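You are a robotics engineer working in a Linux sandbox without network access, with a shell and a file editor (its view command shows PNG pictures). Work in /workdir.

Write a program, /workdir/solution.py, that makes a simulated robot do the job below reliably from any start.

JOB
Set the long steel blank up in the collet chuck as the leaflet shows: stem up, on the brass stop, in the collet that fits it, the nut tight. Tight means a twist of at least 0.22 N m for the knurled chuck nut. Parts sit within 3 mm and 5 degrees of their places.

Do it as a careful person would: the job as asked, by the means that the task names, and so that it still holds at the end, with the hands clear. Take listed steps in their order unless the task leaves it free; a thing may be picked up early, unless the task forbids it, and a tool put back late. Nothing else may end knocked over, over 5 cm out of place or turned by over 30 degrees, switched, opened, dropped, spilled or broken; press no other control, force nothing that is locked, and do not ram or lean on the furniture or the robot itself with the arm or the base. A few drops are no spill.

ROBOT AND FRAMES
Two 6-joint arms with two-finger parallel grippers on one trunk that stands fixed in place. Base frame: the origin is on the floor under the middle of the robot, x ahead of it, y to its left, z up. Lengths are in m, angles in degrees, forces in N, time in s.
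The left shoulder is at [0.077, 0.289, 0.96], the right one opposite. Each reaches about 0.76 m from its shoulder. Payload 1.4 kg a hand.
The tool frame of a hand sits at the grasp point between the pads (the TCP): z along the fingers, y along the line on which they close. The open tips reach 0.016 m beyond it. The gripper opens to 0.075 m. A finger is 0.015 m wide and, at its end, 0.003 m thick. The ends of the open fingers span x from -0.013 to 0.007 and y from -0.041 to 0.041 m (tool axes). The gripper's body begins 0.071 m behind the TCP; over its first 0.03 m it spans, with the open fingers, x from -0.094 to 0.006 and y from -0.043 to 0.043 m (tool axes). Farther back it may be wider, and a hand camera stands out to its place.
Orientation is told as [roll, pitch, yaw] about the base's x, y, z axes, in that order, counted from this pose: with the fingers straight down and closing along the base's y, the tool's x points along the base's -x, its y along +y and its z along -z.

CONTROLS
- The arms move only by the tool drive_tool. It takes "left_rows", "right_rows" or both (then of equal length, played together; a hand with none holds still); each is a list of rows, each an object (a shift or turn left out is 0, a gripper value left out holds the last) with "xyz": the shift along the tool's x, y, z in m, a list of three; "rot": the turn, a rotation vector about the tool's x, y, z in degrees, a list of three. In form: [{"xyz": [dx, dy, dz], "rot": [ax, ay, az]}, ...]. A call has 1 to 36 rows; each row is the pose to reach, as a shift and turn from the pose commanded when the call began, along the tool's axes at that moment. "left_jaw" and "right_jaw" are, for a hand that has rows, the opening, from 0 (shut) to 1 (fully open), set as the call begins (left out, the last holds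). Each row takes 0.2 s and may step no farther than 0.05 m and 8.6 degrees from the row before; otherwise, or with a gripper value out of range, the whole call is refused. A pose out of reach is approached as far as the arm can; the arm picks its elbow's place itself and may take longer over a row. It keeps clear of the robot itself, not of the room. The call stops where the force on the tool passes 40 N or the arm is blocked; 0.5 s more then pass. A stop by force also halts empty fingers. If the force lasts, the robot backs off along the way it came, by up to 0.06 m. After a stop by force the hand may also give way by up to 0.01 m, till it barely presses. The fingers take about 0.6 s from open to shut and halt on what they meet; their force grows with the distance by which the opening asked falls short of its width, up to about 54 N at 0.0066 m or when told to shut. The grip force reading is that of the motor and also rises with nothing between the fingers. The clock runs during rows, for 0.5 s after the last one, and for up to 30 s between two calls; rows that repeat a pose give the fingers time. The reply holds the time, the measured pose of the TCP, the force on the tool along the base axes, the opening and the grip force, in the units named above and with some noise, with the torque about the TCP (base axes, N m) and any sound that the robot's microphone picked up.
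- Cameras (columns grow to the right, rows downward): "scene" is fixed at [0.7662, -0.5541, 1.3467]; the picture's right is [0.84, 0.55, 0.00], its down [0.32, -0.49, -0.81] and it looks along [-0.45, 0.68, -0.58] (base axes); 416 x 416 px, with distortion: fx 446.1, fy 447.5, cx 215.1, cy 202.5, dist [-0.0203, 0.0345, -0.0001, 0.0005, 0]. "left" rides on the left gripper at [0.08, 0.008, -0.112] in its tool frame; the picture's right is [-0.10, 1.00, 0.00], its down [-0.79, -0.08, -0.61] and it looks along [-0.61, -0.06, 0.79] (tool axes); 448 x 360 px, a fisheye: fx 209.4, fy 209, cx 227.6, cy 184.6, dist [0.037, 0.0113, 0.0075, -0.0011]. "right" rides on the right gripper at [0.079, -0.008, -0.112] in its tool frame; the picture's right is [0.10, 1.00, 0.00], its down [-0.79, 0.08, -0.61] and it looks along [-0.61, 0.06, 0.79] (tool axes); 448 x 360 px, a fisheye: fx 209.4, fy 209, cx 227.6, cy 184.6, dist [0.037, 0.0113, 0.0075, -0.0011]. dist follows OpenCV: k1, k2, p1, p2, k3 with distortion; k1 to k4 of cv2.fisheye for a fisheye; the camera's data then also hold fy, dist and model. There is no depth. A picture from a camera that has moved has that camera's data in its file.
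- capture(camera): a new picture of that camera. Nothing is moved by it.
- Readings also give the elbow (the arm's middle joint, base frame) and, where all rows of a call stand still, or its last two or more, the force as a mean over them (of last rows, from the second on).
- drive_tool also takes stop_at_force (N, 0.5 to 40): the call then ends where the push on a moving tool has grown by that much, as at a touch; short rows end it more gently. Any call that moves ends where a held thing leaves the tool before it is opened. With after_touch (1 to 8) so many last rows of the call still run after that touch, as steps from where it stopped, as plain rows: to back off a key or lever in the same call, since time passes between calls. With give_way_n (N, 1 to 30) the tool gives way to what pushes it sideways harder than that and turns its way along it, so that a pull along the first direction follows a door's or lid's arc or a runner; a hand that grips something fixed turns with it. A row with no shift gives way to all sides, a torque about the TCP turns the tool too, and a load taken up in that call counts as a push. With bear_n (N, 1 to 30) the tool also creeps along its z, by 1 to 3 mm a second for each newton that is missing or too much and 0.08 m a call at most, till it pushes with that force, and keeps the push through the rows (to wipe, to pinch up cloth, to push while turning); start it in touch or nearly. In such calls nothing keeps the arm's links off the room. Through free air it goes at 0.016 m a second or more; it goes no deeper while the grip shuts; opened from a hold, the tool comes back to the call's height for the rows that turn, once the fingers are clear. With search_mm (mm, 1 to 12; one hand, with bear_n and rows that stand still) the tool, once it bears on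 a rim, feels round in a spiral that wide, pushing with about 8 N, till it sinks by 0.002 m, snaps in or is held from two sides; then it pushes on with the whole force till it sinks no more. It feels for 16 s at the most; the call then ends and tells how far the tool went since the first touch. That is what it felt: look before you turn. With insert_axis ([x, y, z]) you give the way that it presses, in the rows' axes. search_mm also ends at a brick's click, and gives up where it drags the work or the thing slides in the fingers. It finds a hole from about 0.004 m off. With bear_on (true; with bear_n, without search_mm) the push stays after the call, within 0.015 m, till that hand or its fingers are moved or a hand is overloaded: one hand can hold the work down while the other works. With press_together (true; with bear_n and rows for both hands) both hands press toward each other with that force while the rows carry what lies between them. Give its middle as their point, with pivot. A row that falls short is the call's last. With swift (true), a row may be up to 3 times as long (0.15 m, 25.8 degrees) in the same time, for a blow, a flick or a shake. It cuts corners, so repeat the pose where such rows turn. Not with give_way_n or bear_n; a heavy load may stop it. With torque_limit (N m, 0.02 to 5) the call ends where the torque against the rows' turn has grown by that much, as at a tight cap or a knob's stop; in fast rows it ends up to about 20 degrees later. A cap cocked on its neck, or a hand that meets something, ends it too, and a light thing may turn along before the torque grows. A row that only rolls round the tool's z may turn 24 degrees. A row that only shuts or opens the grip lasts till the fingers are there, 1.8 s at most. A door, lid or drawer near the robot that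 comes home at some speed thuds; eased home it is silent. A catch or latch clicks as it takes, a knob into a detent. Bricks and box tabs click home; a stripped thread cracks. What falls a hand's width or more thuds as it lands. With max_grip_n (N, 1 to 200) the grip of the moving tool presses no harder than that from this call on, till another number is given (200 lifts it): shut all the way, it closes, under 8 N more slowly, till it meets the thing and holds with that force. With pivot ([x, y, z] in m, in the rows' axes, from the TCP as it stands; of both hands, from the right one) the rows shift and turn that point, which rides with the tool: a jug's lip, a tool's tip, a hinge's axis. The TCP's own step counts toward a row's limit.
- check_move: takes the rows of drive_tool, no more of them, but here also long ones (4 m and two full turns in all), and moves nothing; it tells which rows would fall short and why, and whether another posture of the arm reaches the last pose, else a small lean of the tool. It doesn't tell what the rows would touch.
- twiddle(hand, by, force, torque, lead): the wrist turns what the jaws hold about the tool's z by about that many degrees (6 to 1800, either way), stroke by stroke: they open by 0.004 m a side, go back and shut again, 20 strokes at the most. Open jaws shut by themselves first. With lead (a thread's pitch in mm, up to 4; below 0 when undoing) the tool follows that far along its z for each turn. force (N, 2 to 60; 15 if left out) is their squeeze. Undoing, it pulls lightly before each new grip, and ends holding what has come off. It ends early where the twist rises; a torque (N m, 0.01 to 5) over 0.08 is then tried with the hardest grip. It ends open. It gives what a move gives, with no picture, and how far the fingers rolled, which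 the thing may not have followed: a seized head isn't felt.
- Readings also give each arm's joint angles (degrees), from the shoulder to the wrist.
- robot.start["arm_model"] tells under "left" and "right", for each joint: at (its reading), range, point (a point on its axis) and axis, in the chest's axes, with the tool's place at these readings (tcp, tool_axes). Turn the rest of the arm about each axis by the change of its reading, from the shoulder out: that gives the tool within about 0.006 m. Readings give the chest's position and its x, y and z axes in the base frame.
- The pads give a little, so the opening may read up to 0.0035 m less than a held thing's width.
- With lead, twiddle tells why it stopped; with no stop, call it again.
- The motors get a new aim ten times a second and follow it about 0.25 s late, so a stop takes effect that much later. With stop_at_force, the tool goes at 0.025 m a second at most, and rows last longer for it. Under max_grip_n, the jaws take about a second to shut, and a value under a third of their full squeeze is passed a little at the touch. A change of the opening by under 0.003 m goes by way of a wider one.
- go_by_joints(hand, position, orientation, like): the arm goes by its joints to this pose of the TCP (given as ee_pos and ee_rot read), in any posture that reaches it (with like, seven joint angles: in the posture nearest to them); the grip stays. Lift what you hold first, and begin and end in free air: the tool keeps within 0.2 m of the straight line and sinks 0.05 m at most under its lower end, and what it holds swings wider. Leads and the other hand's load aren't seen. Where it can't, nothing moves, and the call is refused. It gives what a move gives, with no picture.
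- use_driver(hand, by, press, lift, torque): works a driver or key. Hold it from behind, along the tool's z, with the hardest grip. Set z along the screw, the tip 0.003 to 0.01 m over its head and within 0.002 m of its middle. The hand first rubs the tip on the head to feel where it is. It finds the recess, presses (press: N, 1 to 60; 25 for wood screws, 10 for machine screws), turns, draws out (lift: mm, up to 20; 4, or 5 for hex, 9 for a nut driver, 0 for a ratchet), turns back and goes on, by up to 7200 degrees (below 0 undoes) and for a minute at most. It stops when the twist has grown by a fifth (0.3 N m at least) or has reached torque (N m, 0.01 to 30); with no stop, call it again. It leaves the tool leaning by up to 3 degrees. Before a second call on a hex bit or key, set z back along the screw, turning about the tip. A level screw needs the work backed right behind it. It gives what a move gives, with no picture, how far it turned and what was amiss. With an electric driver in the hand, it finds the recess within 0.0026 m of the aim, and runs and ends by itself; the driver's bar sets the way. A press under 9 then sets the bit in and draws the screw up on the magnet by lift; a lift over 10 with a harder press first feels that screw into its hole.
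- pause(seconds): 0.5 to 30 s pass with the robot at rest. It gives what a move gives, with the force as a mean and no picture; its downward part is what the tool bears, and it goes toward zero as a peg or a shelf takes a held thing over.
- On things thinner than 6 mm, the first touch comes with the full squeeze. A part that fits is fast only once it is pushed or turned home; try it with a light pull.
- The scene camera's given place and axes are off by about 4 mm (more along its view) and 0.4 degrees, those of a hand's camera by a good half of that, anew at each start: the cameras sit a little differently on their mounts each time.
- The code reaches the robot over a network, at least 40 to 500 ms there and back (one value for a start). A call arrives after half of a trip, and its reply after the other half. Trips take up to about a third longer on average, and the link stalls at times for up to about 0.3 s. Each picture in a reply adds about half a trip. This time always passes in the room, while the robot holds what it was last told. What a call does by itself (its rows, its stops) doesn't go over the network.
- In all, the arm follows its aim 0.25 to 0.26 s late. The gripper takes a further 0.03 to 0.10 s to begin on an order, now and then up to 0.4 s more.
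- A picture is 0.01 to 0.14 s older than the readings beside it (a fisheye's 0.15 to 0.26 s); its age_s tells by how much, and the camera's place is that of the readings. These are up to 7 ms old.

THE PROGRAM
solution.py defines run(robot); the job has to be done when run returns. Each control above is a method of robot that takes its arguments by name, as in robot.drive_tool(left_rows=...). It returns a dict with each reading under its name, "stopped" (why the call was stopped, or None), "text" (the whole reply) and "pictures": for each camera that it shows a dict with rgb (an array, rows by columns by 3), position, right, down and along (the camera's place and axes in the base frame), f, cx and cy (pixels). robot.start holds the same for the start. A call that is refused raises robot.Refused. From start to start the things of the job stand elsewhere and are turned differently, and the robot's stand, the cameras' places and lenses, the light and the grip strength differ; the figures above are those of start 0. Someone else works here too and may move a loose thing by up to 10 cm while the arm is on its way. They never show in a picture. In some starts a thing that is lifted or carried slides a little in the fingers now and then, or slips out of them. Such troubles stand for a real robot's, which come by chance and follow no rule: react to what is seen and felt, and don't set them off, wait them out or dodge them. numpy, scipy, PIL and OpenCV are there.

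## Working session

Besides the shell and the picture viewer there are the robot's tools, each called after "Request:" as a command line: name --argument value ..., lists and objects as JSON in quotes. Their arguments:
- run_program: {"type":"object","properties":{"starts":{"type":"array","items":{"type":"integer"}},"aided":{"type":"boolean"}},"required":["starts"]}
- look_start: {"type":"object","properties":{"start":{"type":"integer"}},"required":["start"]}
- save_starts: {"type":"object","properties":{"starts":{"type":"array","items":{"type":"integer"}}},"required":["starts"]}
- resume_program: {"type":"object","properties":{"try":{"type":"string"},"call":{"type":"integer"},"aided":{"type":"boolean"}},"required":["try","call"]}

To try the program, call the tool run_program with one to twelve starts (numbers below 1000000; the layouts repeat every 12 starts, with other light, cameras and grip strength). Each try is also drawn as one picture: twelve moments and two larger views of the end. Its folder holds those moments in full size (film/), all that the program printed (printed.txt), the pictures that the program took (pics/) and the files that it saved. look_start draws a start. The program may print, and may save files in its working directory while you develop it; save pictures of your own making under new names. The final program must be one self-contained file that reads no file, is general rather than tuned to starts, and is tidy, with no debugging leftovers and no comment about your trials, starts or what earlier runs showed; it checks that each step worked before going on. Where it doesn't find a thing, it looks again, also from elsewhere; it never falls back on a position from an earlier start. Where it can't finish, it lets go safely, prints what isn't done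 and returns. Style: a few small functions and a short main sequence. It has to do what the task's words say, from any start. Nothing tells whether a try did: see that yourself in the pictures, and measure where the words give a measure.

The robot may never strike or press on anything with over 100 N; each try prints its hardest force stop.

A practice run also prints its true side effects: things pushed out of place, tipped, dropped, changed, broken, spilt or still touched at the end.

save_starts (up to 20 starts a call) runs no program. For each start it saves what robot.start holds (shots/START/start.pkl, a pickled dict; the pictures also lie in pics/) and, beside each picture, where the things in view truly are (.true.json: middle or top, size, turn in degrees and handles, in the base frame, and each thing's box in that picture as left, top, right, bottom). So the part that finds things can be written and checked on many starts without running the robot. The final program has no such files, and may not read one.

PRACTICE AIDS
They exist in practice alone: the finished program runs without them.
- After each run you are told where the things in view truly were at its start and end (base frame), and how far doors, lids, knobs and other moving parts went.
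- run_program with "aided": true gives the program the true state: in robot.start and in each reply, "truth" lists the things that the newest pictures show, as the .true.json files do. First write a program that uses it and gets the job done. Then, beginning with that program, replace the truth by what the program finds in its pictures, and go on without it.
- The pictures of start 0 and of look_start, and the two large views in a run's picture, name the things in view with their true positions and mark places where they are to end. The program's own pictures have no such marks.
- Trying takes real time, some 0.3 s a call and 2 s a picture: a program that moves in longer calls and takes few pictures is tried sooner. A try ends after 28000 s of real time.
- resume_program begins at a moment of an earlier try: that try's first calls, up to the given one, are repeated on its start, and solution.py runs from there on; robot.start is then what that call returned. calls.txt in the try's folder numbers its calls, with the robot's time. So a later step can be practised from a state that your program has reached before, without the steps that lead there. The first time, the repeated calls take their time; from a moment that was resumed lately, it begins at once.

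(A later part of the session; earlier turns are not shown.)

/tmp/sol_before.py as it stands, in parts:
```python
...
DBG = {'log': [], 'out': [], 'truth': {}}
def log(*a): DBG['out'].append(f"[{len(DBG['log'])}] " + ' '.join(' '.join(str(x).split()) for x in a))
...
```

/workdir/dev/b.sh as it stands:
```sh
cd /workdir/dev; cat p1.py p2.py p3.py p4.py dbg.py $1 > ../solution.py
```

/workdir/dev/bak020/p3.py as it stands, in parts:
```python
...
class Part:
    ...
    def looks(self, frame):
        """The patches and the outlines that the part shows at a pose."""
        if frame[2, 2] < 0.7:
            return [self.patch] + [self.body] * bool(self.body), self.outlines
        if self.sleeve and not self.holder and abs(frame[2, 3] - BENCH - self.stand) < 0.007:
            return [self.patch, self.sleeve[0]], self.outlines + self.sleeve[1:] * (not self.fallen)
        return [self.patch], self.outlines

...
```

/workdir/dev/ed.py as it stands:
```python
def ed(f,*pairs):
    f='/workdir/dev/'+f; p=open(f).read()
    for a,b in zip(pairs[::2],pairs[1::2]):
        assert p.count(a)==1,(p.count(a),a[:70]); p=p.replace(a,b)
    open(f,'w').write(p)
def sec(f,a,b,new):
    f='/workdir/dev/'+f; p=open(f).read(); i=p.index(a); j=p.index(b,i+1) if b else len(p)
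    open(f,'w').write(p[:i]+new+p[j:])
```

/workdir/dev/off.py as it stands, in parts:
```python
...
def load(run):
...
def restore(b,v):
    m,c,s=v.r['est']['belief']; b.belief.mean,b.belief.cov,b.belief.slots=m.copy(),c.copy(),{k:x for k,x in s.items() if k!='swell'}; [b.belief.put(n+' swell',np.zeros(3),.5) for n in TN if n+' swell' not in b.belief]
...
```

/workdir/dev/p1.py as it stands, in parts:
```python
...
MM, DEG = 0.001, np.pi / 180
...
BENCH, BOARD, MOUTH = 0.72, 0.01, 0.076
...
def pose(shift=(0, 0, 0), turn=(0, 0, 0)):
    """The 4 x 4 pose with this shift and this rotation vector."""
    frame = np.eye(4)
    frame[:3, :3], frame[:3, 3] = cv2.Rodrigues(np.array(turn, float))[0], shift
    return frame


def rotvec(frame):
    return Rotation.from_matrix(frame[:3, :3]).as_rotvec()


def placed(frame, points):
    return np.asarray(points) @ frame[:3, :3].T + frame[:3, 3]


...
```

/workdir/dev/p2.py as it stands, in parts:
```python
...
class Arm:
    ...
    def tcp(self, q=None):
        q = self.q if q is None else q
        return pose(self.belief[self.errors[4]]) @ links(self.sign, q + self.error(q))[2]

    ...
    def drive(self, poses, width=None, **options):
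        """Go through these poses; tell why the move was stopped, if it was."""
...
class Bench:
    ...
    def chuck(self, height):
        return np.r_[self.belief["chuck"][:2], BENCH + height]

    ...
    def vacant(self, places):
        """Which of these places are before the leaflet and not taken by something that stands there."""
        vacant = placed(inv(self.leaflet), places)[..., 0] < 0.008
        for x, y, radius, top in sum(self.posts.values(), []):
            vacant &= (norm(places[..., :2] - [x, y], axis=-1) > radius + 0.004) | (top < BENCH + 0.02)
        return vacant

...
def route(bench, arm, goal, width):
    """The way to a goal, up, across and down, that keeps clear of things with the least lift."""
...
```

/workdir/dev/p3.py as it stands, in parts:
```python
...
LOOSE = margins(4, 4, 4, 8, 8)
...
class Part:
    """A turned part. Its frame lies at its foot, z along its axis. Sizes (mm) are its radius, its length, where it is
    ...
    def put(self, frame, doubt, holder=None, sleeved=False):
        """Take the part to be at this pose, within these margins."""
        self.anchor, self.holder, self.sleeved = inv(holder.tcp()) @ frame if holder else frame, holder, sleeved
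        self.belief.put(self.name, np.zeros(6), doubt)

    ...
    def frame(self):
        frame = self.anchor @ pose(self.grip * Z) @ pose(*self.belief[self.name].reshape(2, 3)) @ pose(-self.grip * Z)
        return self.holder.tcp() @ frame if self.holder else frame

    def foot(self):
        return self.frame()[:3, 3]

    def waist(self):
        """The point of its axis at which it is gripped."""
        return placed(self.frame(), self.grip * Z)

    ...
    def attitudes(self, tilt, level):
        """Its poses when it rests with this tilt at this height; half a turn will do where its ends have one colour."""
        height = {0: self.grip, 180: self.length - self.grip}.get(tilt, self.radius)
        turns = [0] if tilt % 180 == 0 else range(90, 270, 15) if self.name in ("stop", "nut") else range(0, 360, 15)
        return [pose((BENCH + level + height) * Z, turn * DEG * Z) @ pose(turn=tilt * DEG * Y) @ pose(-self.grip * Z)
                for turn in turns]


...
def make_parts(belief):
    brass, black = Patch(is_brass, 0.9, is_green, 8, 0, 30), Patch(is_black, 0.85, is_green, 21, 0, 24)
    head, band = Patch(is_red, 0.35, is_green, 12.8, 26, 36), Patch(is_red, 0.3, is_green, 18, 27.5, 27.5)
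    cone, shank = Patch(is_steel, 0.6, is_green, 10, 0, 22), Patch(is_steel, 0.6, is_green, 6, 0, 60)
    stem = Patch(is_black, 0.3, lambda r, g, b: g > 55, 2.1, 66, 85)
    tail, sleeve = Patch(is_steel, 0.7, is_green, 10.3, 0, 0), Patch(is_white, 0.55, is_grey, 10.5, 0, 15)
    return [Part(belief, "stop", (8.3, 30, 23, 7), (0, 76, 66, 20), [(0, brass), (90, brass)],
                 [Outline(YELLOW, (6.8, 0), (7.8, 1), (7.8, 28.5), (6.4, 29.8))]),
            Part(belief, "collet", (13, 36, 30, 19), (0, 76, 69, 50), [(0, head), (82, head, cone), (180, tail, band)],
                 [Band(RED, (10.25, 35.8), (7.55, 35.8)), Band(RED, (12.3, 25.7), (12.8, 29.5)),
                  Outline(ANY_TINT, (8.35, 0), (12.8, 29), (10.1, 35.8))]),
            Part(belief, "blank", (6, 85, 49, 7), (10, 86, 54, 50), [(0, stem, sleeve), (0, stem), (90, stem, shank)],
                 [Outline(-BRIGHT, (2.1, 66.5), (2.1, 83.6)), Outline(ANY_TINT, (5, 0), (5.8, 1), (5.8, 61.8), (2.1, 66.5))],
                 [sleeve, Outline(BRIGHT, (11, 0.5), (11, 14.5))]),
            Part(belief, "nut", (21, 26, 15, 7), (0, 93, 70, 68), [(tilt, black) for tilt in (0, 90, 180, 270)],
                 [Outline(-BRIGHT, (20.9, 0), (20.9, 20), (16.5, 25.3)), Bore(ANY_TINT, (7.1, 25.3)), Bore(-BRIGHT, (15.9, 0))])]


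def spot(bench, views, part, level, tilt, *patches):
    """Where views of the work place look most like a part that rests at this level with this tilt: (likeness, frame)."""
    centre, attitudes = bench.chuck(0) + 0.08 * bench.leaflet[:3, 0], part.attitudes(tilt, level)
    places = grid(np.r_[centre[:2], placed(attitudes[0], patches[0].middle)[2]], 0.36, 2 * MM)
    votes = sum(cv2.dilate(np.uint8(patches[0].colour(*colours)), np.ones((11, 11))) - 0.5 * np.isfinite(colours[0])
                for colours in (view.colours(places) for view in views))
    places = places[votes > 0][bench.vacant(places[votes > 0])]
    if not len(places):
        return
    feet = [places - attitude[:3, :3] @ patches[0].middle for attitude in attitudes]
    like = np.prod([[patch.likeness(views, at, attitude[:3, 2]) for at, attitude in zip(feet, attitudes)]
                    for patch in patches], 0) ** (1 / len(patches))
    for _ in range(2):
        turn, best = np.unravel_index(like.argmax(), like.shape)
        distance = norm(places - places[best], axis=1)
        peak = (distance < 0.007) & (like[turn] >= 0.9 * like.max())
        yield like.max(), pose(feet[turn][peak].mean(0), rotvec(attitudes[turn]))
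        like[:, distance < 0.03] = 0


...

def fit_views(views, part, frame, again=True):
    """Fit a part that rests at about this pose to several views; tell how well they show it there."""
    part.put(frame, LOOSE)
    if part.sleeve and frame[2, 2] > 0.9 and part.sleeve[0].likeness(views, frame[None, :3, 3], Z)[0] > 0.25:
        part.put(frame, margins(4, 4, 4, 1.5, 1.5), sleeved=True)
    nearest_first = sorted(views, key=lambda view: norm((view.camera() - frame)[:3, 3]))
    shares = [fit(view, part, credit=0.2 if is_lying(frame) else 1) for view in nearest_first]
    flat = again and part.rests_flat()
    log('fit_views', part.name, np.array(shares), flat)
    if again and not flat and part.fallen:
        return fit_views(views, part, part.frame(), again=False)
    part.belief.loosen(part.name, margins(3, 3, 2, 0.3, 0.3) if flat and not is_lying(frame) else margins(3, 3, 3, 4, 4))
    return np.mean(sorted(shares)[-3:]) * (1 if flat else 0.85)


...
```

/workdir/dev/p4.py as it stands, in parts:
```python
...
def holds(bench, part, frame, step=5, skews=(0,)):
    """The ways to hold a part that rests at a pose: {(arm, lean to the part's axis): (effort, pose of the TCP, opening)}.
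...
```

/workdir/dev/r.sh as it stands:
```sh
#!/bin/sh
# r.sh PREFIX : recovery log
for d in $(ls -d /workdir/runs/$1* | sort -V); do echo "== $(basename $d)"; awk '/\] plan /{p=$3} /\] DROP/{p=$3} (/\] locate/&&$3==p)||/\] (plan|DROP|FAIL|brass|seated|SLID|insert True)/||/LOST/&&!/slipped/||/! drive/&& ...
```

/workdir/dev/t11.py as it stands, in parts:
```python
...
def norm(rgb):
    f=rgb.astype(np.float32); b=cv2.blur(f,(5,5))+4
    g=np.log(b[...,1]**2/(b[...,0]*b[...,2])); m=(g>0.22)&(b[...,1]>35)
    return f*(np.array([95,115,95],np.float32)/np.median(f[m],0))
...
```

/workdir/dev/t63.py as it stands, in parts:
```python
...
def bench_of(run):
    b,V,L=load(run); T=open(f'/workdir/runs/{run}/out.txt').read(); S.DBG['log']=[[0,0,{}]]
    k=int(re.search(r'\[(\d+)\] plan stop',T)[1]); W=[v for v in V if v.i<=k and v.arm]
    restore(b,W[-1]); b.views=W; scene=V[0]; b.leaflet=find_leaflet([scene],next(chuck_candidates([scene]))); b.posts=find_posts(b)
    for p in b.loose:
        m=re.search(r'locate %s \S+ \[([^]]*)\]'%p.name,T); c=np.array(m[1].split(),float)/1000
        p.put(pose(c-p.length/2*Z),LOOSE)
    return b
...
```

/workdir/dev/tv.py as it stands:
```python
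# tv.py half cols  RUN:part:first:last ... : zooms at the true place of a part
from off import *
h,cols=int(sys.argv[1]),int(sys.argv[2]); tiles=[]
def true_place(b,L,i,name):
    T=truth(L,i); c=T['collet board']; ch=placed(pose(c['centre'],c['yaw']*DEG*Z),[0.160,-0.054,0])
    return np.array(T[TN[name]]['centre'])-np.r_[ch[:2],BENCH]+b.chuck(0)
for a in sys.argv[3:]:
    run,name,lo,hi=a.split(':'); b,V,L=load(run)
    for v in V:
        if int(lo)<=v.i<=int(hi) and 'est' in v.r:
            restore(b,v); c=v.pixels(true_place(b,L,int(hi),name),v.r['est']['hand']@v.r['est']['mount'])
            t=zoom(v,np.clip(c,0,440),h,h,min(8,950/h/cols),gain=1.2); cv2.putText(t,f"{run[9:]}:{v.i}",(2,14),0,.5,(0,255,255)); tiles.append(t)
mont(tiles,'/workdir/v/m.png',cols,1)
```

```bash
cd /workdir/dev; cat > inj4.py <<'E'


# ---- drops put in for practice
_travel, _seat = travel, seat
def travel(bench, arm, goal, width=None):
    if arm.held and arm.held.name in DBG['drop']:
        DBG['drop'].remove(arm.held.name); way = route(bench, arm, goal, 0); k = min(DBG['rng'].integers(1, 6), len(way) - 1)
        arm.drive(way[:k]); part, arm.held = arm.held, None
        jolt = pose(np.r_[DBG['rng'].normal(0, .004, 2), 0]); arm.drive([jolt @ way[k - 1]])
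        arm.drive([jolt @ w for w in way[k:k + 2]], 2 * part.radius + 0.006); log('DROP', part.name, part.foot() * 1000); arm.held = part
        arm.drive([arm.tcp()], 0)
    _travel(bench, arm, goal, width)
def seat(bench, part):
    if 'drop' not in DBG or part.name == 'stop':
        DBG['rng'] = np.random.default_rng(int(bench.robot.start['pictures']['left']['rgb'].sum())); DBG['drop'] = list(DROPS); DBG['failed'] = 0
    if part.name == 'nut': return
    _seat(bench, part)
def tighten(bench, nut): pass
DROPS = ('blank',)
E
cat > t70.py <<'E'
from t63 import *
run='039_start4118'; b=bench_of(run); posts=b.posts; leaf=b.leaflet
b,V,L=load(run); b.posts,b.leaflet=posts,leaf; part=b.loose[2]
for call in (187,202):
    W=[v for v in V[1:] if v.i<=call][-4:]; restore(b,W[-1]); part.fallen=True
    stem,shank=part.looks[2][1:]
    print('true',np.array([656,24,738])-[395,9,720]+b.chuck(0)*1000)
    for lv,look in product((0,BOARD),[(90,stem,shank),(105,stem,shank),(105,shank,stem),(105,shank)]):
        print(lv,look[0],len(look),[(round(l,2),(placed(f,.0425*Z)*1000).round().tolist(),round(np.arctan2(f[1,2],f[0,2])/DEG),round(fit_views(W,part,f),2)) for l,f in spot(b,W,part,lv,*look)])
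    f=pose(np.array([656,24,738])/1000-[.395,.009,.72]+b.chuck(0),31*DEG*Z)@pose(turn=108*DEG*Y)@pose(-.0425*Z); S.DBG['out']=[]
    print(fit_views(W,part,f),[l for l in S.DBG['out'] if ' per ' in l or 'fit_views' in l],placed(part.frame(),.0425*Z)*1000,part.frame()[:3,2])
b.views=[v for v in V[1:]]; b.loose=b.loose[2:3]
for a in b.arms: a.calibrated=True
for g in (49,35,25):
    part.grip=g*MM; part.put(f,LOOSE); print(g,[(k[0].side[0],k[1],round(v[0],1)) for k,v in holds(b,part,f,5,(0,20,-20,40,-40)).items()])
E
python3 t70.py | sed 's/np.float64//g' | cut -c1-420
```

```text
true [664.04  16.32 738.  ]
0 90 3 [((0.56), [389.0, 219.0, 726.0], -45, (0.2)), ((0.55), [398.0, 60.0, 726.0], 165, (0.0))]
0 105 3 [((0.6), [393.0, 61.0, 728.0], 150, (0.13)), ((0.59), [394.0, 210.0, 728.0], 120, (0.0))]
0 105 3 [((0.63), [395.0, 57.0, 728.0], 135, (0.13)), ((0.59), [394.0, 210.0, 728.0], 120, (0.23))]
0 105 2 [((0.7), [406.0, 194.0, 728.0], 90, (0.16)), ((0.69), [386.0, 87.0, 728.0], 105, (0.13))]
0.01 90 3 [((0.63), [399.0, 189.0, 736.0], -45, (0.19)), ((0.58), [392.0, 148.0, 736.0], -120, (0.29))]
0.01 105 3 [((0.59), [404.0, 40.0, 738.0], 135, (0.19)), ((0.58), [556.0, -202.0, 738.0], 135, (0.0))]
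0.01 105 3 [((0.6), [557.0, -201.0, 738.0], 135, (0.13)), ((0.58), [394.0, 63.0, 738.0], -45, (0.0))]
0.01 105 2 [((0.69), [391.0, 28.0, 738.0], -105, (0.0)), ((0.68), [410.0, 170.0, 738.0], 105, (0.19))]
0.5462244395171224 ['[1] per blank [ 5 26] [np.int64(8), np.int64(33)]', '[1] per blank [ 3 11] [np.int64(7), np.int64(26)]', '[1] per blank [ 1 10] [np.int64(5), np.int64(19)]', '[1] per blank [ 3 10] [np.int64(8), np.int64(31)]', '[1] fit_views blank [0.76 0.42 0.46 0. ] True'] [663.24  13.89 740.06] [ 0.78  0.54 -0.3 ]
true [663.75  16.59 738.  ]
0 90 3 [((0.65), [543.0, -191.0, 726.0], 135, (0.0)), ((0.64), [343.0, 149.0, 726.0], 120, (0.0))]
0 105 3 [((0.65), [551.0, -195.0, 728.0], 135, (0.25)), ((0.6), [623.0, -14.0, 728.0], 150, (0.18))]
0 105 3 [((0.65), [550.0, -195.0, 728.0], 135, (0.25)), ((0.6), [624.0, -14.0, 728.0], 150, (0.0))]
0 105 2 [((0.69), [439.0, -38.0, 728.0], 30, (0.14)), ((0.69), [554.0, -204.0, 728.0], 135, (0.21))]
0.01 90 3 [((0.68), [663.0, 21.0, 736.0], 105, (0.36)), ((0.62), [561.0, -23.0, 736.0], 135, (0.0))]
0.01 105 3 [((0.71), [661.0, 19.0, 738.0], 75, (0.61)), ((0.65), [539.0, -179.0, 738.0], 135, (0.23))]
0.01 105 3 [((0.72), [660.0, 20.0, 738.0], 75, (0.56)), ((0.65), [603.0, 1.0, 738.0], 165, (0.0))]
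0.01 105 2 [((0.74), [660.0, -120.0, 738.0], -60, (0.32)), ((0.71), [543.0, -189.0, 738.0], 135, (0.22))]
0.6966732966732967 ['[1] per blank [ 7 16] [np.int64(8), np.int64(29)]', '[1] per blank [ 8 19] [np.int64(8), np.int64(27)]', '[1] per blank [ 7 16] [np.int64(7), np.int64(26)]', '[1] per blank [0 1] [np.int64(5), np.int64(17)]', '[1] fit_views blank [0.62 0.77 0.7 0. ] True'] [664.85  17.87 735.73] [ 0.79  0.5  -0.36]
49 [('r', 155, (0.8)), ('r', 160, (2.0)), ('l', 160, (6.9)), ('l', 155, (8.7))]
35 [('r', 150, (5.5)), ('r', 155, (0.0)), ('r', 160, (1.1)), ('l', 160, (5.2)), ('l', 150, (9.3)), ('l', 155, (8.0))]
25 [('r', 150, (0.1)), ('r', 155, (0.0)), ('r', 160, (0.6)), ('l', 155, (6.0)), ('l', 160, (4.7)), ('l', 150, (8.4))]
```

```bash
cd /workdir/dev; mkdir -p bak039; cp p1.py p2.py p3.py p4.py bak039/; python3 - <<'E'
from ed import *
ed('p3.py',"""            Part(belief, "blank", (6, 85, 49, 7), (10, 86, 54, 50), [(0, stem, sleeve), (0, stem), (90, stem, shank)],
""","""            Part(belief, "blank", (6, 85, 49, 7), (10, 86, 54, 50),
                 [(0, stem, sleeve), (0, stem), (90, stem, shank), (104, stem, shank)],
""",
"""    for _ in range(2):
        turn, best = np.unravel_index(like.argmax(), like.shape)
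        distance = norm(places - places[best], axis=1)
        peak = (distance < 0.007) & (like[turn] >= 0.9 * like.max())
        yield like.max(), pose(feet[turn][peak].mean(0), rotvec(attitudes[turn]))
""","""    nearby = [norm((places - part.waist())[:, :2], axis=1) < 0.08] if part.fallen and part.anchor is not None else []
    for searched in [True, True] + nearby:
        turn, best = np.unravel_index((like * searched).argmax(), like.shape)
        distance = norm(places - places[best], axis=1)
        peak = (distance < 0.007) & (like[turn] >= 0.9 * like[turn, best])
        yield like[turn, best], pose(feet[turn][peak].mean(0), rotvec(attitudes[turn]))
""",
"""    places = places[votes > 0][bench.vacant(places[votes > 0])]
""","""    places = places[votes > 0][bench.vacant(places[votes > 0])]
""")
ed('p2.py',"""        vacant = placed(inv(self.leaflet), places)[..., 0] < 0.008
""","""        vacant = placed(inv(self.leaflet), places * [1, 1, 0] + BENCH * Z)[..., 0] < 0.018
""")
E
sh b.sh inj4.py
```

```text
(no output)
```

Request:
run_program --starts '[48,49,50,51,52,53,54,55,56,57,58,59]' --aided true

```text
start 48: the program ran to its end; ended at 420 s after 213 calls; force stops 0; side effects: none; picture: runs/040_start48/film.png
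truly, at the start (base frame, m): depth stop middle [0.583, -0.093, 0.735], turned 144.0 degrees; red-ringed collet middle [0.455, 0.123, 0.738], turned -141.0 degrees; long steel blank middle [0.579, -0.004, 0.772], turned -38.0 degrees; knurled chuck nut middle [0.489, 0.046, 0.733], turned 11.0 degrees; yellow-ringed collet middle [0.277, 0.117, 0.748], turned -45.0 degrees; blue-ringed collet middle [0.364, 0.204, 0.748], turned -45.0 degrees; collet board middle [0.32, 0.16, 0.729], turned -45.0 degrees; collet chuck leaflet middle [0.606, 0.169, 0.867], turned -42.0 degrees; chuck parts board middle [0.538, -0.055, 0.732], turned -38.0 degrees; round nozzle middle [0.574, -0.185, 0.746], turned -45.0 degrees
truly, at the end (base frame, m): red-ringed collet middle [0.396, 0.009, 0.788], turned -151.0 degrees; long steel blank middle [0.396, 0.009, 0.812], turned -140.0 degrees; knurled chuck nut middle [0.488, 0.048, 0.733], turned 13.0 degrees; blue-ringed collet middle [0.364, 0.204, 0.748], turned -45.0 degrees; yellow-ringed collet middle [0.277, 0.117, 0.748], turned -45.0 degrees; collet board middle [0.32, 0.16, 0.729], turned -45.0 degrees
the blank slipped out of the fingers

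start 49: the program ran to its end; ended at 599 s after 245 calls; force stops 0; side effects: none; picture: runs/040_start49/film.png
truly, at the start (base frame, m): depth stop middle [0.46, 0.155, 0.735], turned 83.0 degrees; red-ringed collet middle [0.499, 0.024, 0.738], turned 103.0 degrees; long steel blank middle [0.602, -0.036, 0.772], turned -47.0 degrees; knurled chuck nut middle [0.577, 0.071, 0.733], turned -178.0 degrees; yellow-ringed collet middle [0.277, 0.117, 0.748], turned -45.0 degrees; blue-ringed collet middle [0.364, 0.204, 0.748], turned -45.0 degrees; collet board middle [0.32, 0.16, 0.729], turned -45.0 degrees; collet chuck leaflet middle [0.601, 0.215, 0.867], turned -45.0 degrees; chuck parts board middle [0.554, -0.081, 0.732], turned -47.0 degrees; round nozzle middle [0.574, -0.185, 0.746], turned -45.0 degrees; coolant valve fitting middle [0.634, -0.125, 0.759], turned -45.0 degrees; two-way branch middle [0.625, -0.236, 0.752], turned -45.0 degrees; hose board middle [0.631, -0.179, 0.73], turned -45.0 degrees
truly, at the end (base frame, m): red-ringed collet middle [0.395, 0.009, 0.788], turned 94.0 degrees; long steel blank middle [0.53, -0.109, 0.738], turned -43.0 degrees; knurled chuck nut middle [0.577, 0.071, 0.733], turned -178.0 degrees; blue-ringed collet middle [0.364, 0.204, 0.748], turned -45.0 degrees; yellow-ringed collet middle [0.277, 0.117, 0.748], turned -45.0 degrees; collet board middle [0.32, 0.16, 0.729], turned -45.0 degrees
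the blank slipped out of the fingers
the blank is not where it was
Stopped, since the blank was not found. Not done: the blank is not on the chuck, the nut is not on the chuck, the nut is not tight.

start 50: the program ran to its end; ended at 474 s after 236 calls; force stops 0; side effects: none; picture: runs/040_start50/film.png
truly, at the start (base frame, m): depth stop middle [0.395, -0.088, 0.735], turned -100.0 degrees; red-ringed collet middle [0.499, -0.007, 0.738], turned -52.0 degrees; long steel blank middle [0.622, 0.001, 0.772], turned -41.0 degrees; knurled chuck nut middle [0.488, 0.143, 0.733], turned -172.0 degrees; yellow-ringed collet middle [0.277, 0.117, 0.748], turned -45.0 degrees; blue-ringed collet middle [0.364, 0.204, 0.748], turned -45.0 degrees; collet board middle [0.32, 0.16, 0.729], turned -45.0 degrees; collet chuck leaflet middle [0.606, 0.218, 0.867], turned -46.0 degrees; round nozzle middle [0.574, -0.185, 0.746], turned -45.0 degrees; chuck parts board middle [0.578, -0.049, 0.732], turned -41.0 degrees; coolant valve fitting middle [0.634, -0.125, 0.759], turned -45.0 degrees; two-way branch middle [0.625, -0.236, 0.752], turned -45.0 degrees; hose board middle [0.631, -0.179, 0.73], turned -45.0 degrees
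truly, at the end (base frame, m): red-ringed collet middle [0.395, 0.009, 0.788], turned -42.0 degrees; long steel blank middle [0.658, 0.025, 0.738], turned -62.0 degrees; knurled chuck nut middle [0.488, 0.143, 0.733], turned -172.0 degrees; blue-ringed collet middle [0.364, 0.204, 0.748], turned -45.0 degrees; yellow-ringed collet middle [0.277, 0.117, 0.748], turned -45.0 degrees; collet board middle [0.32, 0.16, 0.729], turned -45.0 degrees
the stop is not where it was
the stop slipped out of the fingers
the blank slipped out of the fingers
Stopped, since the blank is out of reach. Not done: the blank is not on the chuck, the nut is not on the chuck, the nut is not tight.

start 51: the program ran to its end; ended at 363 s after 201 calls; force stops 0; side effects: none; picture: runs/040_start51/film.png
truly, at the start (base frame, m): depth stop middle [0.69, -0.039, 0.735], turned 109.0 degrees; red-ringed collet middle [0.408, 0.145, 0.738], turned -157.0 degrees; long steel blank middle [0.593, -0.019, 0.772], turned -45.0 degrees; knurled chuck nut middle [0.503, 0.086, 0.733], turned 49.0 degrees; yellow-ringed collet middle [0.276, 0.117, 0.748], turned -45.0 degrees; blue-ringed collet middle [0.364, 0.204, 0.748], turned -45.0 degrees; collet board middle [0.32, 0.161, 0.729], turned -45.0 degrees; collet chuck leaflet middle [0.608, 0.178, 0.867], turned -47.0 degrees; chuck parts board middle [0.547, -0.066, 0.732], turned -45.0 degrees
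truly, at the end (base frame, m): red-ringed collet middle [0.395, 0.009, 0.788], turned 155.0 degrees; long steel blank middle [0.396, 0.009, 0.812], turned -55.0 degrees; knurled chuck nut middle [0.503, 0.086, 0.733], turned 49.0 degrees; blue-ringed collet middle [0.364, 0.204, 0.748], turned -45.0 degrees; collet board middle [0.32, 0.161, 0.729], turned -45.0 degrees; yellow-ringed collet middle [0.276, 0.117, 0.748], turned -45.0 degrees
the blank slipped out of the fingers

start 52: the program ran to its end; ended at 457 s after 259 calls; force stops 0; side effects: none; picture: runs/040_start52/film.png
truly, at the start (base frame, m): depth stop middle [0.571, 0.103, 0.735], turned 8.0 degrees; red-ringed collet middle [0.568, 0.183, 0.738], turned 120.0 degrees; long steel blank middle [0.624, -0.027, 0.772], turned -106.0 degrees; knurled chuck nut middle [0.433, 0.183, 0.738], turned 116.0 degrees; yellow-ringed collet middle [0.478, 0.287, 0.748], turned -90.0 degrees; collet board middle [0.54, 0.287, 0.729], turned -90.0 degrees; round nozzle middle [0.475, -0.137, 0.746], turned -90.0 degrees; blue-ringed collet middle [0.602, 0.287, 0.748], turned -90.0 degrees; two-way branch middle [0.475, -0.209, 0.752], turned -90.0 degrees; hose board middle [0.52, -0.173, 0.73], turned -90.0 degrees; coolant valve fitting middle [0.56, -0.137, 0.759], turned -90.0 degrees; chuck parts board middle [0.561, -0.009, 0.732], turned -106.0 degrees; short hose piece middle [0.565, -0.209, 0.751], turned -90.0 degrees; collet chuck leaflet middle [0.764, 0.122, 0.867], turned -87.0 degrees
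truly, at the end (base frame, m): red-ringed collet middle [0.486, 0.127, 0.788], turned 138.0 degrees; long steel blank middle [0.487, 0.127, 0.812], turned -95.0 degrees; knurled chuck nut middle [0.433, 0.183, 0.738], turned 116.0 degrees; yellow-ringed collet middle [0.478, 0.287, 0.748], turned -90.0 degrees; two-way branch middle [0.475, -0.209, 0.752], turned -90.0 degrees
the stop slipped out of the fingers
the collet is not where it was
the blank slipped out of the fingers

start 53: the program ran to its end; ended at 445 s after 255 calls; force stops 0; side effects: none; picture: runs/040_start53/film.png
truly, at the start (base frame, m): depth stop middle [0.447, -0.056, 0.735], turned -14.0 degrees; red-ringed collet middle [0.407, 0.113, 0.738], turned -1.0 degrees; long steel blank middle [0.575, -0.02, 0.772], turned -41.0 degrees; knurled chuck nut middle [0.469, 0.085, 0.733], turned 123.0 degrees; yellow-ringed collet middle [0.277, 0.117, 0.748], turned -45.0 degrees; blue-ringed collet middle [0.364, 0.204, 0.748], turned -45.0 degrees; collet board middle [0.32, 0.16, 0.729], turned -45.0 degrees; chuck parts board middle [0.532, -0.071, 0.732], turned -41.0 degrees; round nozzle middle [0.574, -0.185, 0.746], turned -45.0 degrees; collet chuck leaflet middle [0.623, 0.191, 0.867], turned -45.0 degrees; coolant valve fitting middle [0.634, -0.125, 0.759], turned -45.0 degrees; two-way branch middle [0.625, -0.236, 0.752], turned -45.0 degrees; hose board middle [0.631, -0.179, 0.73], turned -45.0 degrees; short hose piece middle [0.689, -0.173, 0.751], turned -45.0 degrees
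truly, at the end (base frame, m): red-ringed collet middle [0.395, 0.009, 0.788], turned -61.0 degrees; long steel blank middle [0.396, 0.009, 0.812], turned 111.0 degrees; knurled chuck nut middle [0.469, 0.085, 0.733], turned 123.0 degrees; blue-ringed collet middle [0.364, 0.204, 0.748], turned -45.0 degrees; collet board middle [0.32, 0.16, 0.729], turned -45.0 degrees; yellow-ringed collet middle [0.277, 0.117, 0.748], turned -45.0 degrees
the stop is not where it was
the blank slipped out of the fingers

start 54: the program ran to its end; ended at 592 s after 288 calls; force stops 0; side effects: none; picture: runs/040_start54/film.png
truly, at the start (base frame, m): depth stop middle [0.423, 0.444, 0.735], turned 109.0 degrees; red-ringed collet middle [0.427, 0.238, 0.738], turned -17.0 degrees; long steel blank middle [0.573, 0.371, 0.772], turned -38.0 degrees; knurled chuck nut middle [0.266, 0.356, 0.733], turned -50.0 degrees; yellow-ringed collet middle [0.241, 0.435, 0.748], turned -45.0 degrees; blue-ringed collet middle [0.329, 0.523, 0.748], turned -45.0 degrees; collet board middle [0.285, 0.479, 0.729], turned -45.0 degrees; collet chuck leaflet middle [0.565, 0.533, 0.867], turned -45.0 degrees; chuck parts board middle [0.533, 0.319, 0.732], turned -38.0 degrees; round nozzle middle [0.539, 0.133, 0.746], turned -45.0 degrees; two-way branch middle [0.59, 0.082, 0.752], turned -45.0 degrees; hose board middle [0.596, 0.139, 0.73], turned -45.0 degrees; coolant valve fitting middle [0.599, 0.193, 0.759], turned -45.0 degrees
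truly, at the end (base frame, m): red-ringed collet middle [0.36, 0.327, 0.788], turned -15.0 degrees; long steel blank middle [0.36, 0.327, 0.812], turned -24.0 degrees; knurled chuck nut middle [0.266, 0.356, 0.733], turned -50.0 degrees; yellow-ringed collet middle [0.241, 0.435, 0.748], turned -45.0 degrees; collet board middle [0.285, 0.479, 0.729], turned -45.0 degrees; blue-ringed collet middle [0.329, 0.523, 0.748], turned -45.0 degrees; collet chuck leaflet middle [0.566, 0.533, 0.867], turned -45.0 degrees; chuck parts board middle [0.533, 0.319, 0.732], turned -38.0 degrees
the stop is not where it was
the stop slipped out of the fingers
the blank slipped out of the fingers

start 55: the program ran to its end; ended at 1731 s after 509 calls; force stops 0; side effects: none; picture: runs/040_start55/film.png
truly, at the start (base frame, m): depth stop middle [0.373, -0.068, 0.735], turned -21.0 degrees; red-ringed collet middle [0.425, 0.209, 0.738], turned -24.0 degrees; long steel blank middle [0.599, -0.009, 0.772], turned -50.0 degrees; knurled chuck nut middle [0.473, 0.155, 0.733], turned -70.0 degrees; blue-ringed collet middle [0.364, 0.204, 0.748], turned -45.0 degrees; collet board middle [0.32, 0.161, 0.729], turned -45.0 degrees; yellow-ringed collet middle [0.276, 0.117, 0.748], turned -45.0 degrees; collet chuck leaflet middle [0.609, 0.198, 0.867], turned -46.0 degrees; chuck parts board middle [0.548, -0.052, 0.732], turned -50.0 degrees; round nozzle middle [0.574, -0.185, 0.746], turned -45.0 degrees; coolant valve fitting middle [0.634, -0.125, 0.759], turned -45.0 degrees
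truly, at the end (base frame, m): red-ringed collet middle [0.395, 0.009, 0.788], turned -35.0 degrees; long steel blank middle [0.643, 0.013, 0.737], turned -67.0 degrees; knurled chuck nut middle [0.473, 0.155, 0.733], turned -70.0 degrees; blue-ringed collet middle [0.364, 0.204, 0.748], turned -45.0 degrees; collet board middle [0.32, 0.161, 0.729], turned -45.0 degrees; yellow-ringed collet middle [0.276, 0.117, 0.748], turned -45.0 degrees
the blank slipped out of the fingers
the blank is not where it was
the blank is not where it was
the blank is not where it was
the blank is not where it was
the blank is not where it was
Stopped, since the blank was not found. Not done: the blank is not on the chuck, the nut is not on the chuck, the nut is not tight.

start 56: the program ran to its end; ended at 416 s after 214 calls; force stops 0; side effects: none; picture: runs/040_start56/film.png
truly, at the start (base frame, m): depth stop middle [0.338, 0.073, 0.735], turned 33.0 degrees; red-ringed collet middle [0.634, 0.027, 0.738], turned -115.0 degrees; long steel blank middle [0.563, -0.018, 0.772], turned -48.0 degrees; knurled chuck nut middle [0.506, 0.132, 0.733], turned 42.0 degrees; yellow-ringed collet middle [0.277, 0.117, 0.748], turned -45.0 degrees; blue-ringed collet middle [0.364, 0.204, 0.748], turned -45.0 degrees; collet board middle [0.32, 0.16, 0.729], turned -45.0 degrees; chuck parts board middle [0.514, -0.062, 0.732], turned -48.0 degrees; collet chuck leaflet middle [0.601, 0.215, 0.867], turned -45.0 degrees; round nozzle middle [0.574, -0.185, 0.746], turned -45.0 degrees; coolant valve fitting middle [0.634, -0.125, 0.759], turned -45.0 degrees; two-way branch middle [0.625, -0.236, 0.752], turned -45.0 degrees; hose board middle [0.631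, -0.179, 0.73], turned -45.0 degrees; short hose piece middle [0.689, -0.173, 0.751], turned -45.0 degrees
truly, at the end (base frame, m): red-ringed collet middle [0.395, 0.009, 0.788], turned -106.0 degrees; long steel blank middle [0.627, 0.065, 0.726], turned -99.0 degrees; knurled chuck nut middle [0.506, 0.132, 0.733], turned 42.0 degrees; blue-ringed collet middle [0.364, 0.204, 0.748], turned -45.0 degrees; collet board middle [0.32, 0.16, 0.729], turned -45.0 degrees; yellow-ringed collet middle [0.277, 0.117, 0.748], turned -45.0 degrees
the collet is not where it was
the blank slipped out of the fingers
Stopped, since the blank is out of reach. Not done: the blank is not on the chuck, the nut is not on the chuck, the nut is not tight.

start 57: the program ran to its end; ended at 293 s after 168 calls; force stops 0; side effects: none; picture: runs/040_start57/film.png
truly, at the start (base frame, m): depth stop middle [0.494, 0.047, 0.735], turned -75.0 degrees; red-ringed collet middle [0.395, 0.13, 0.738], turned 58.0 degrees; long steel blank middle [0.587, 0.038, 0.772], turned -43.0 degrees; knurled chuck nut middle [0.685, -0.032, 0.733], turned 93.0 degrees; blue-ringed collet middle [0.364, 0.204, 0.748], turned -45.0 degrees; yellow-ringed collet middle [0.277, 0.117, 0.748], turned -45.0 degrees; collet board middle [0.32, 0.16, 0.729], turned -45.0 degrees; collet chuck leaflet middle [0.598, 0.213, 0.867], turned -44.0 degrees; chuck parts board middle [0.542, -0.01, 0.732], turned -43.0 degrees; round nozzle middle [0.574, -0.185, 0.746], turned -45.0 degrees; coolant valve fitting middle [0.634, -0.125, 0.759], turned -45.0 degrees
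truly, at the end (base frame, m): red-ringed collet middle [0.396, 0.01, 0.788], turned -15.0 degrees; long steel blank middle [0.396, 0.01, 0.812], turned -174.0 degrees; knurled chuck nut middle [0.685, -0.032, 0.733], turned 93.0 degrees; blue-ringed collet middle [0.364, 0.204, 0.748], turned -45.0 degrees; collet board middle [0.32, 0.16, 0.729], turned -45.0 degrees; yellow-ringed collet middle [0.277, 0.117, 0.748], turned -45.0 degrees
the blank slipped out of the fingers

start 58: the program ran to its end; ended at 631 s after 274 calls; force stops 0; side effects: none; picture: runs/040_start58/film.png
truly, at the start (base frame, m): depth stop middle [0.43, 0.167, 0.735], turned -132.0 degrees; red-ringed collet middle [0.479, 0.205, 0.738], turned -130.0 degrees; long steel blank middle [0.563, 0.055, 0.772], turned -25.0 degrees; knurled chuck nut middle [0.679, -0.024, 0.733], turned -113.0 degrees; blue-ringed collet middle [0.364, 0.204, 0.748], turned -45.0 degrees; yellow-ringed collet middle [0.277, 0.117, 0.748], turned -45.0 degrees; collet board middle [0.32, 0.16, 0.729], turned -45.0 degrees; collet chuck leaflet middle [0.601, 0.215, 0.867], turned -45.0 degrees; chuck parts board middle [0.535, -0.004, 0.732], turned -25.0 degrees; round nozzle middle [0.574, -0.185, 0.746], turned -45.0 degrees; coolant valve fitting middle [0.634, -0.125, 0.759], turned -45.0 degrees; two-way branch middle [0.625, -0.236, 0.752], turned -45.0 degrees; hose board middle [0.631, -0.179, 0.73], turned -45.0 degrees; short hose piece middle [0.689, -0.173, 0.751], turned -45.0 degrees
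truly, at the end (base frame, m): red-ringed collet middle [0.396, 0.009, 0.788], turned -143.0 degrees; long steel blank middle [0.396, 0.009, 0.812], turned 130.0 degrees; knurled chuck nut middle [0.679, -0.024, 0.733], turned -113.0 degrees; blue-ringed collet middle [0.364, 0.204, 0.748], turned -45.0 degrees; collet board middle [0.32, 0.16, 0.729], turned -45.0 degrees; yellow-ringed collet middle [0.277, 0.117, 0.748], turned -45.0 degrees
the blank slipped out of the fingers
the blank slipped out of the fingers

start 59: the program ran to its end; ended at 1405 s after 610 calls; force stops 0; side effects: none; picture: runs/040_start59/film.png
truly, at the start (base frame, m): depth stop middle [0.487, 0.136, 0.735], turned -63.0 degrees; red-ringed collet middle [0.561, 0.156, 0.738], turned -172.0 degrees; long steel blank middle [0.654, -0.087, 0.772], turned -84.0 degrees; knurled chuck nut middle [0.604, 0.038, 0.733], turned -17.0 degrees; round nozzle middle [0.475, -0.187, 0.746], turned -90.0 degrees; yellow-ringed collet middle [0.478, 0.237, 0.748], turned -90.0 degrees; two-way branch middle [0.475, -0.259, 0.752], turned -90.0 degrees; coolant valve fitting middle [0.56, -0.187, 0.759], turned -90.0 degrees; hose board middle [0.52, -0.223, 0.73], turned -90.0 degrees; collet board middle [0.54, 0.237, 0.729], turned -90.0 degrees; short hose piece middle [0.565, -0.259, 0.751], turned -90.0 degrees; chuck parts board middle [0.588, -0.094, 0.732], turned -84.0 degrees; blue-ringed collet middle [0.602, 0.237, 0.748], turned -90.0 degrees
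truly, at the end (base frame, m): depth stop middle [0.486, 0.077, 0.755], turned -120.0 degrees; red-ringed collet middle [0.184, -0.045, 0.057], turned -115.0 degrees; long steel blank middle [0.492, 0.085, 0.812], turned 168.0 degrees; knurled chuck nut middle [0.603, 0.038, 0.733], turned -17.0 degrees; two-way branch middle [0.475, -0.259, 0.752], turned -90.0 degrees; yellow-ringed collet middle [0.478, 0.237, 0.748], turned -90.0 degrees; round nozzle middle [0.475, -0.187, 0.746], turned -90.0 degrees
the collet is not where it was
the blank slipped out of the fingers
the blank slipped out of the fingers
the fingers did not get the blank
the blank slipped out of the fingers
the fingers did not get the blank
the blank is not where it was
the blank is not where it was
the blank is not where it was
Stopped, since the blank could not be brought to the chuck. Not done: the blank is not on the chuck, the nut is not on the chuck, the nut is not tight.
```

```bash
cd /workdir/dev; cat > rb.sh <<'E'
#!/bin/sh
for r in "$@"; do sh r.sh $r | awk '/^==/{print; on=0} /DROP/{on=1} on' | sed -E 's/ blank:/ T/; s/ blank / /; s/ roll 0 spare 18//'; done
E
sh rb.sh 040_start49 040_start50 040_start55 040_start56 040_start59
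```

```text
== 040_start49
[141] DROP [605.9 -54.5 851.69]
[155] locate 0.19 [606.4 -55. 895.2] [-0.01 -0. 1. ] T[ 530. -109. 738.] tilt 96
[169] locate 0.47 [ 574.5 -217.2 725.7] [-0.73 0.64 -0.24] T[ 530. -109. 738.] tilt 96
[169] plan right -55 [19.39 15.12] roll 10 spare 8 
[176] LOST the is not where it was
[188] locate 0.13 [ 574.5 -217.2 725.7] [-0.73 0.64 -0.24] T[ 530. -109. 738.] tilt 96
[201] locate 0.13 [ 574.5 -217.2 725.7] [-0.73 0.64 -0.24] T[ 530. -109. 738.] tilt 96
[213] locate 0.14 [ 574.5 -217.2 725.7] [-0.73 0.64 -0.24] T[ 530. -109. 738.] tilt 96
[228] locate 0.46 [ 574.5 -217.2 725.7] [-0.73 0.64 -0.24] T[ 530. -109. 738.] tilt 96
[242] locate 0.15 [ 574.5 -217.2 725.7] [-0.73 0.64 -0.24] T[ 530. -109. 738.] tilt 96
== 040_start50
[202] DROP [610.03 -8.36 853.17]
[217] locate 0.29 [609.2 -8.6 898.2] [-0.02 0.01 1. ] T[658. 25. 738.] tilt 112
[231] locate 0.37 [681.4 6. 728.2] [ 0.46 0.86 -0.22] T[658. 25. 738.] tilt 112
== 040_start55
[146] DROP [590.25 -8.92 832.39]
[160] locate 0.35 [590.9 -8.4 877.7] T[643. 13. 737.] tilt 110
[172] locate 0.5 [391.3 215.8 721.7] [ 0.67 -0.74 0.03] T[643. 13. 737.] tilt 110
[172] plan left 75 [16.38 5.91] roll 0 spare 9 ('VIA', ([[-0.5 , -0.87, 0. ], [ 0.36, 0.11, 0.73]]))
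[179] LOST the is not where it was
[190] locate 0.33 [391.3 215.8 721.7] [ 0.67 -0.74 0.03] T[643. 13. 737.] tilt 110
[204] locate 0.22 [391.3 215.8 721.7] [ 0.67 -0.74 0.03] T[643. 13. 737.] tilt 110
[218] locate 0.32 [391.3 215.8 721.7] [ 0.67 -0.74 0.03] T[643. 13. 737.] tilt 110
[232] locate 0.32 [391.3 215.8 721.7] [ 0.67 -0.74 0.03] T[643. 13. 737.] tilt 110
[244] locate 0.47 [391.3 215.8 721.7] [ 0.67 -0.74 0.03] T[643. 13. 737.] tilt 110
[256] locate 0.44 [640.1 10.8 733.6] [ 0.78 0.59 -0.21] T[643. 13. 737.] tilt 110
[256] plan right 145 [11.69 0.51] ('VIA', ([[ 0.49, 0.85, -0.17], [ 0.31, 0.03, 0.74]]))
[267] LOST the is not where it was
[278] locate 0.21 [643.4 11.7 736.8] [ 0.89 0.4 -0.24] T[643. 13. 737.] tilt 110
[290] locate 0.37 [391.9 199.9 732.4] [ 0.67 -0.75 0.03] T[643. 13. 737.] tilt 110
[290] plan left 60 [8.37 4.37] 
[297] LOST the is not where it was
[309] locate 0.24 [391.9 199.9 732.4] [ 0.67 -0.75 0.03] T[643. 13. 737.] tilt 110
[323] locate 0.23 [391.9 199.9 732.4] [ 0.67 -0.75 0.03] T[643. 13. 737.] tilt 110
[335] locate 0.17 [391.9 199.9 732.4] [ 0.67 -0.75 0.03] T[643. 13. 737.] tilt 110
[349] locate 0.37 [ 551.4 -196.2 725.1] [-0.67 0.74 0. ] T[643. 13. 737.] tilt 110
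[349] plan left -40 [21.1 17.89] roll 10 spare 8 
[356] LOST the is not where it was
[371] locate 0.23 [ 551.3 -196.1 725.3] [-0.67 0.74 0. ] T[643. 13. 737.] tilt 110
[383] locate 0.27 [ 551.3 -196.1 725.3] [-0.67 0.74 0. ] T[643. 13. 737.] tilt 110
[395] locate 0.17 [ 551.3 -196.1 725.3] [-0.67 0.74 0. ] T[643. 13. 737.] tilt 110
[410] locate 0.43 [641.3 12.1 735.4] [0.11 0.99 0.05] T[643. 13. 737.] tilt 110
[410] plan right 135 [18.46 8.28] roll 0 spare 38 ('VIA', ([[0.5 , 0.87, 0. ], [0.31, 0.03, 0.73]]))
[417] LOST the is not where it was
[429] locate 0.23 [641.3 12.1 735.4] [0.11 0.99 0.05] T[643. 13. 737.] tilt 110
[441] locate 0.23 [641.3 12.1 735.4] [0.11 0.99 0.05] T[643. 13. 737.] tilt 110
[453] locate 0.14 [641.3 12.1 735.4] [0.11 0.99 0.05] T[643. 13. 737.] tilt 110
[465] locate 0.32 [641.3 12.1 735.4] [0.11 0.99 0.05] T[643. 13. 737.] tilt 110
[477] locate 0.26 [641.3 12.1 735.4] [0.11 0.99 0.05] T[643. 13. 737.] tilt 110
[492] locate 0.46 [641.3 12.1 735.4] [0.11 0.99 0.05] T[643. 13. 737.] tilt 110
[506] locate 0.21 [641.3 12.1 735.4] [0.11 0.99 0.05] T[643. 13. 737.] tilt 110
== 040_start56
[182] DROP [540.06 -27.59 851.57]
[196] locate 0.46 [540.6 -26.8 894.3] [0.01 0. 1. ] T[627. 65. 726.] tilt 90
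[210] locate 0.46 [ 535.7 -198. 730.7] [-0.69 0.72 0.01] T[627. 65. 726.] tilt 90
== 040_start59
[162] DROP [645.69 -85.53 853.65]
[177] locate 0.54 [644.4 -12.2 727. ] [-0.12 0.99 -0.08] T[654. -20. 730.] tilt 101
[177] plan left -45 [14. 10.39] roll 0 spare 19 
[187] plan left -40 [19.6 16.33] roll 10 spare 18 
[219] locate 0.6 [619.2 -8.2 729.8] [ 0.08 -1. 0.02] T[633. -12. 729.] tilt 85
[219] plan left 140 [21.83 6.8 ] roll 10 spare 9 ('VIA', ([[-0.47, -0.81, -0.34], [ 0.47, 0.01, 0.75]]))
[226] plan right -45 [9.42 5.52] roll -10 spare 9 
[237] plan right -40 [10.42 6.85] roll -10 spare 9 
[262] LOST the fingers did not get the blank
[274] locate 0.58 [619.5 -2.3 722.7] [-0.03 -1. 0.07] T[630. -9. 726.] tilt 90
[274] plan right -40 [9.17 5.57] roll -10 spare 9 
[304] locate 0.63 [621.9 -5.5 728.4] [-0.04 -1. 0.06] T[633. -12. 729.] tilt 86
[304] plan right 55 [8.68 5.02] roll 10 spare 18 
[331] held err [0.9 0.4 0. ] tilt 0.3 5
[342] ! drive_tool None ['heard: thud, thud']
[386] seated? 7.0
[389] seated? inf
[392] seated? inf
[403] locate 0.13 [477.4 83.6 817. ] T[492. 85. 812.] tilt 10
[416] locate 0.39 [477.4 83.6 817. ] T[492. 85. 812.] tilt 10
[431] locate 0.43 [644.1 -51.4 739. ] [-0.21 0.98 0.01] T[492. 85. 812.] tilt 10
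[431] plan left -35 [11.89 8.96] roll 0 spare 19 
[458] LOST the fingers did not get the blank
[470] locate 0.18 [644.6 -52. 736.8] [-0.21 0.98 0. ] T[492. 85. 812.] tilt 10
[482] locate 0.15 [644.6 -52. 736.8] [-0.21 0.98 0. ] T[492. 85. 812.] tilt 10
[494] locate 0.26 [644.6 -52. 736.8] [-0.21 0.98 0. ] T[492. 85. 812.] tilt 10
[509] locate 0.4 [571.7 194.4 730.8] [-1. -0.06 0.02] T[492. 85. 812.] tilt 10
[509] plan left -45 [3.7 0.08] 
[515] LOST the is not where it was
[527] locate 0.17 [571.7 194.4 730.8] [-1. -0.06 0.02] T[492. 85. 812.] tilt 10
[539] locate 0.18 [571.7 194.4 730.8] [-1. -0.06 0.02] T[492. 85. 812.] tilt 10
[551] locate 0.38 [571.7 194.4 730.8] [-1. -0.06 0.02] T[492. 85. 812.] tilt 10
[566] locate 0.4 [571. 192.6 732.1] [-1. -0.03 0.01] T[492. 85. 812.] tilt 10
[566] plan left -45 [3.64 0.03] 
[572] LOST the is not where it was
[584] locate 0.42 [571. 192.6 732.1] [-1. -0.03 0.01] T[492. 85. 812.] tilt 10
[599] locate 0.4 [718.8 224.3 774.3] T[492. 85. 812.] tilt 10
[599] plan left 50 [3.75 0.42] 
[606] LOST the is not where it was
```

```bash
cd /workdir/dev; sed -i 's/950\/h\/cols/640\/h\/cols/' tv.py; python3 tv.py 40 6 040_start49:blank:143:169 040_start56:blank:184:210 040_start55:blank:148:160 040_start55:blank:250:267
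```

```text
(no output)
```

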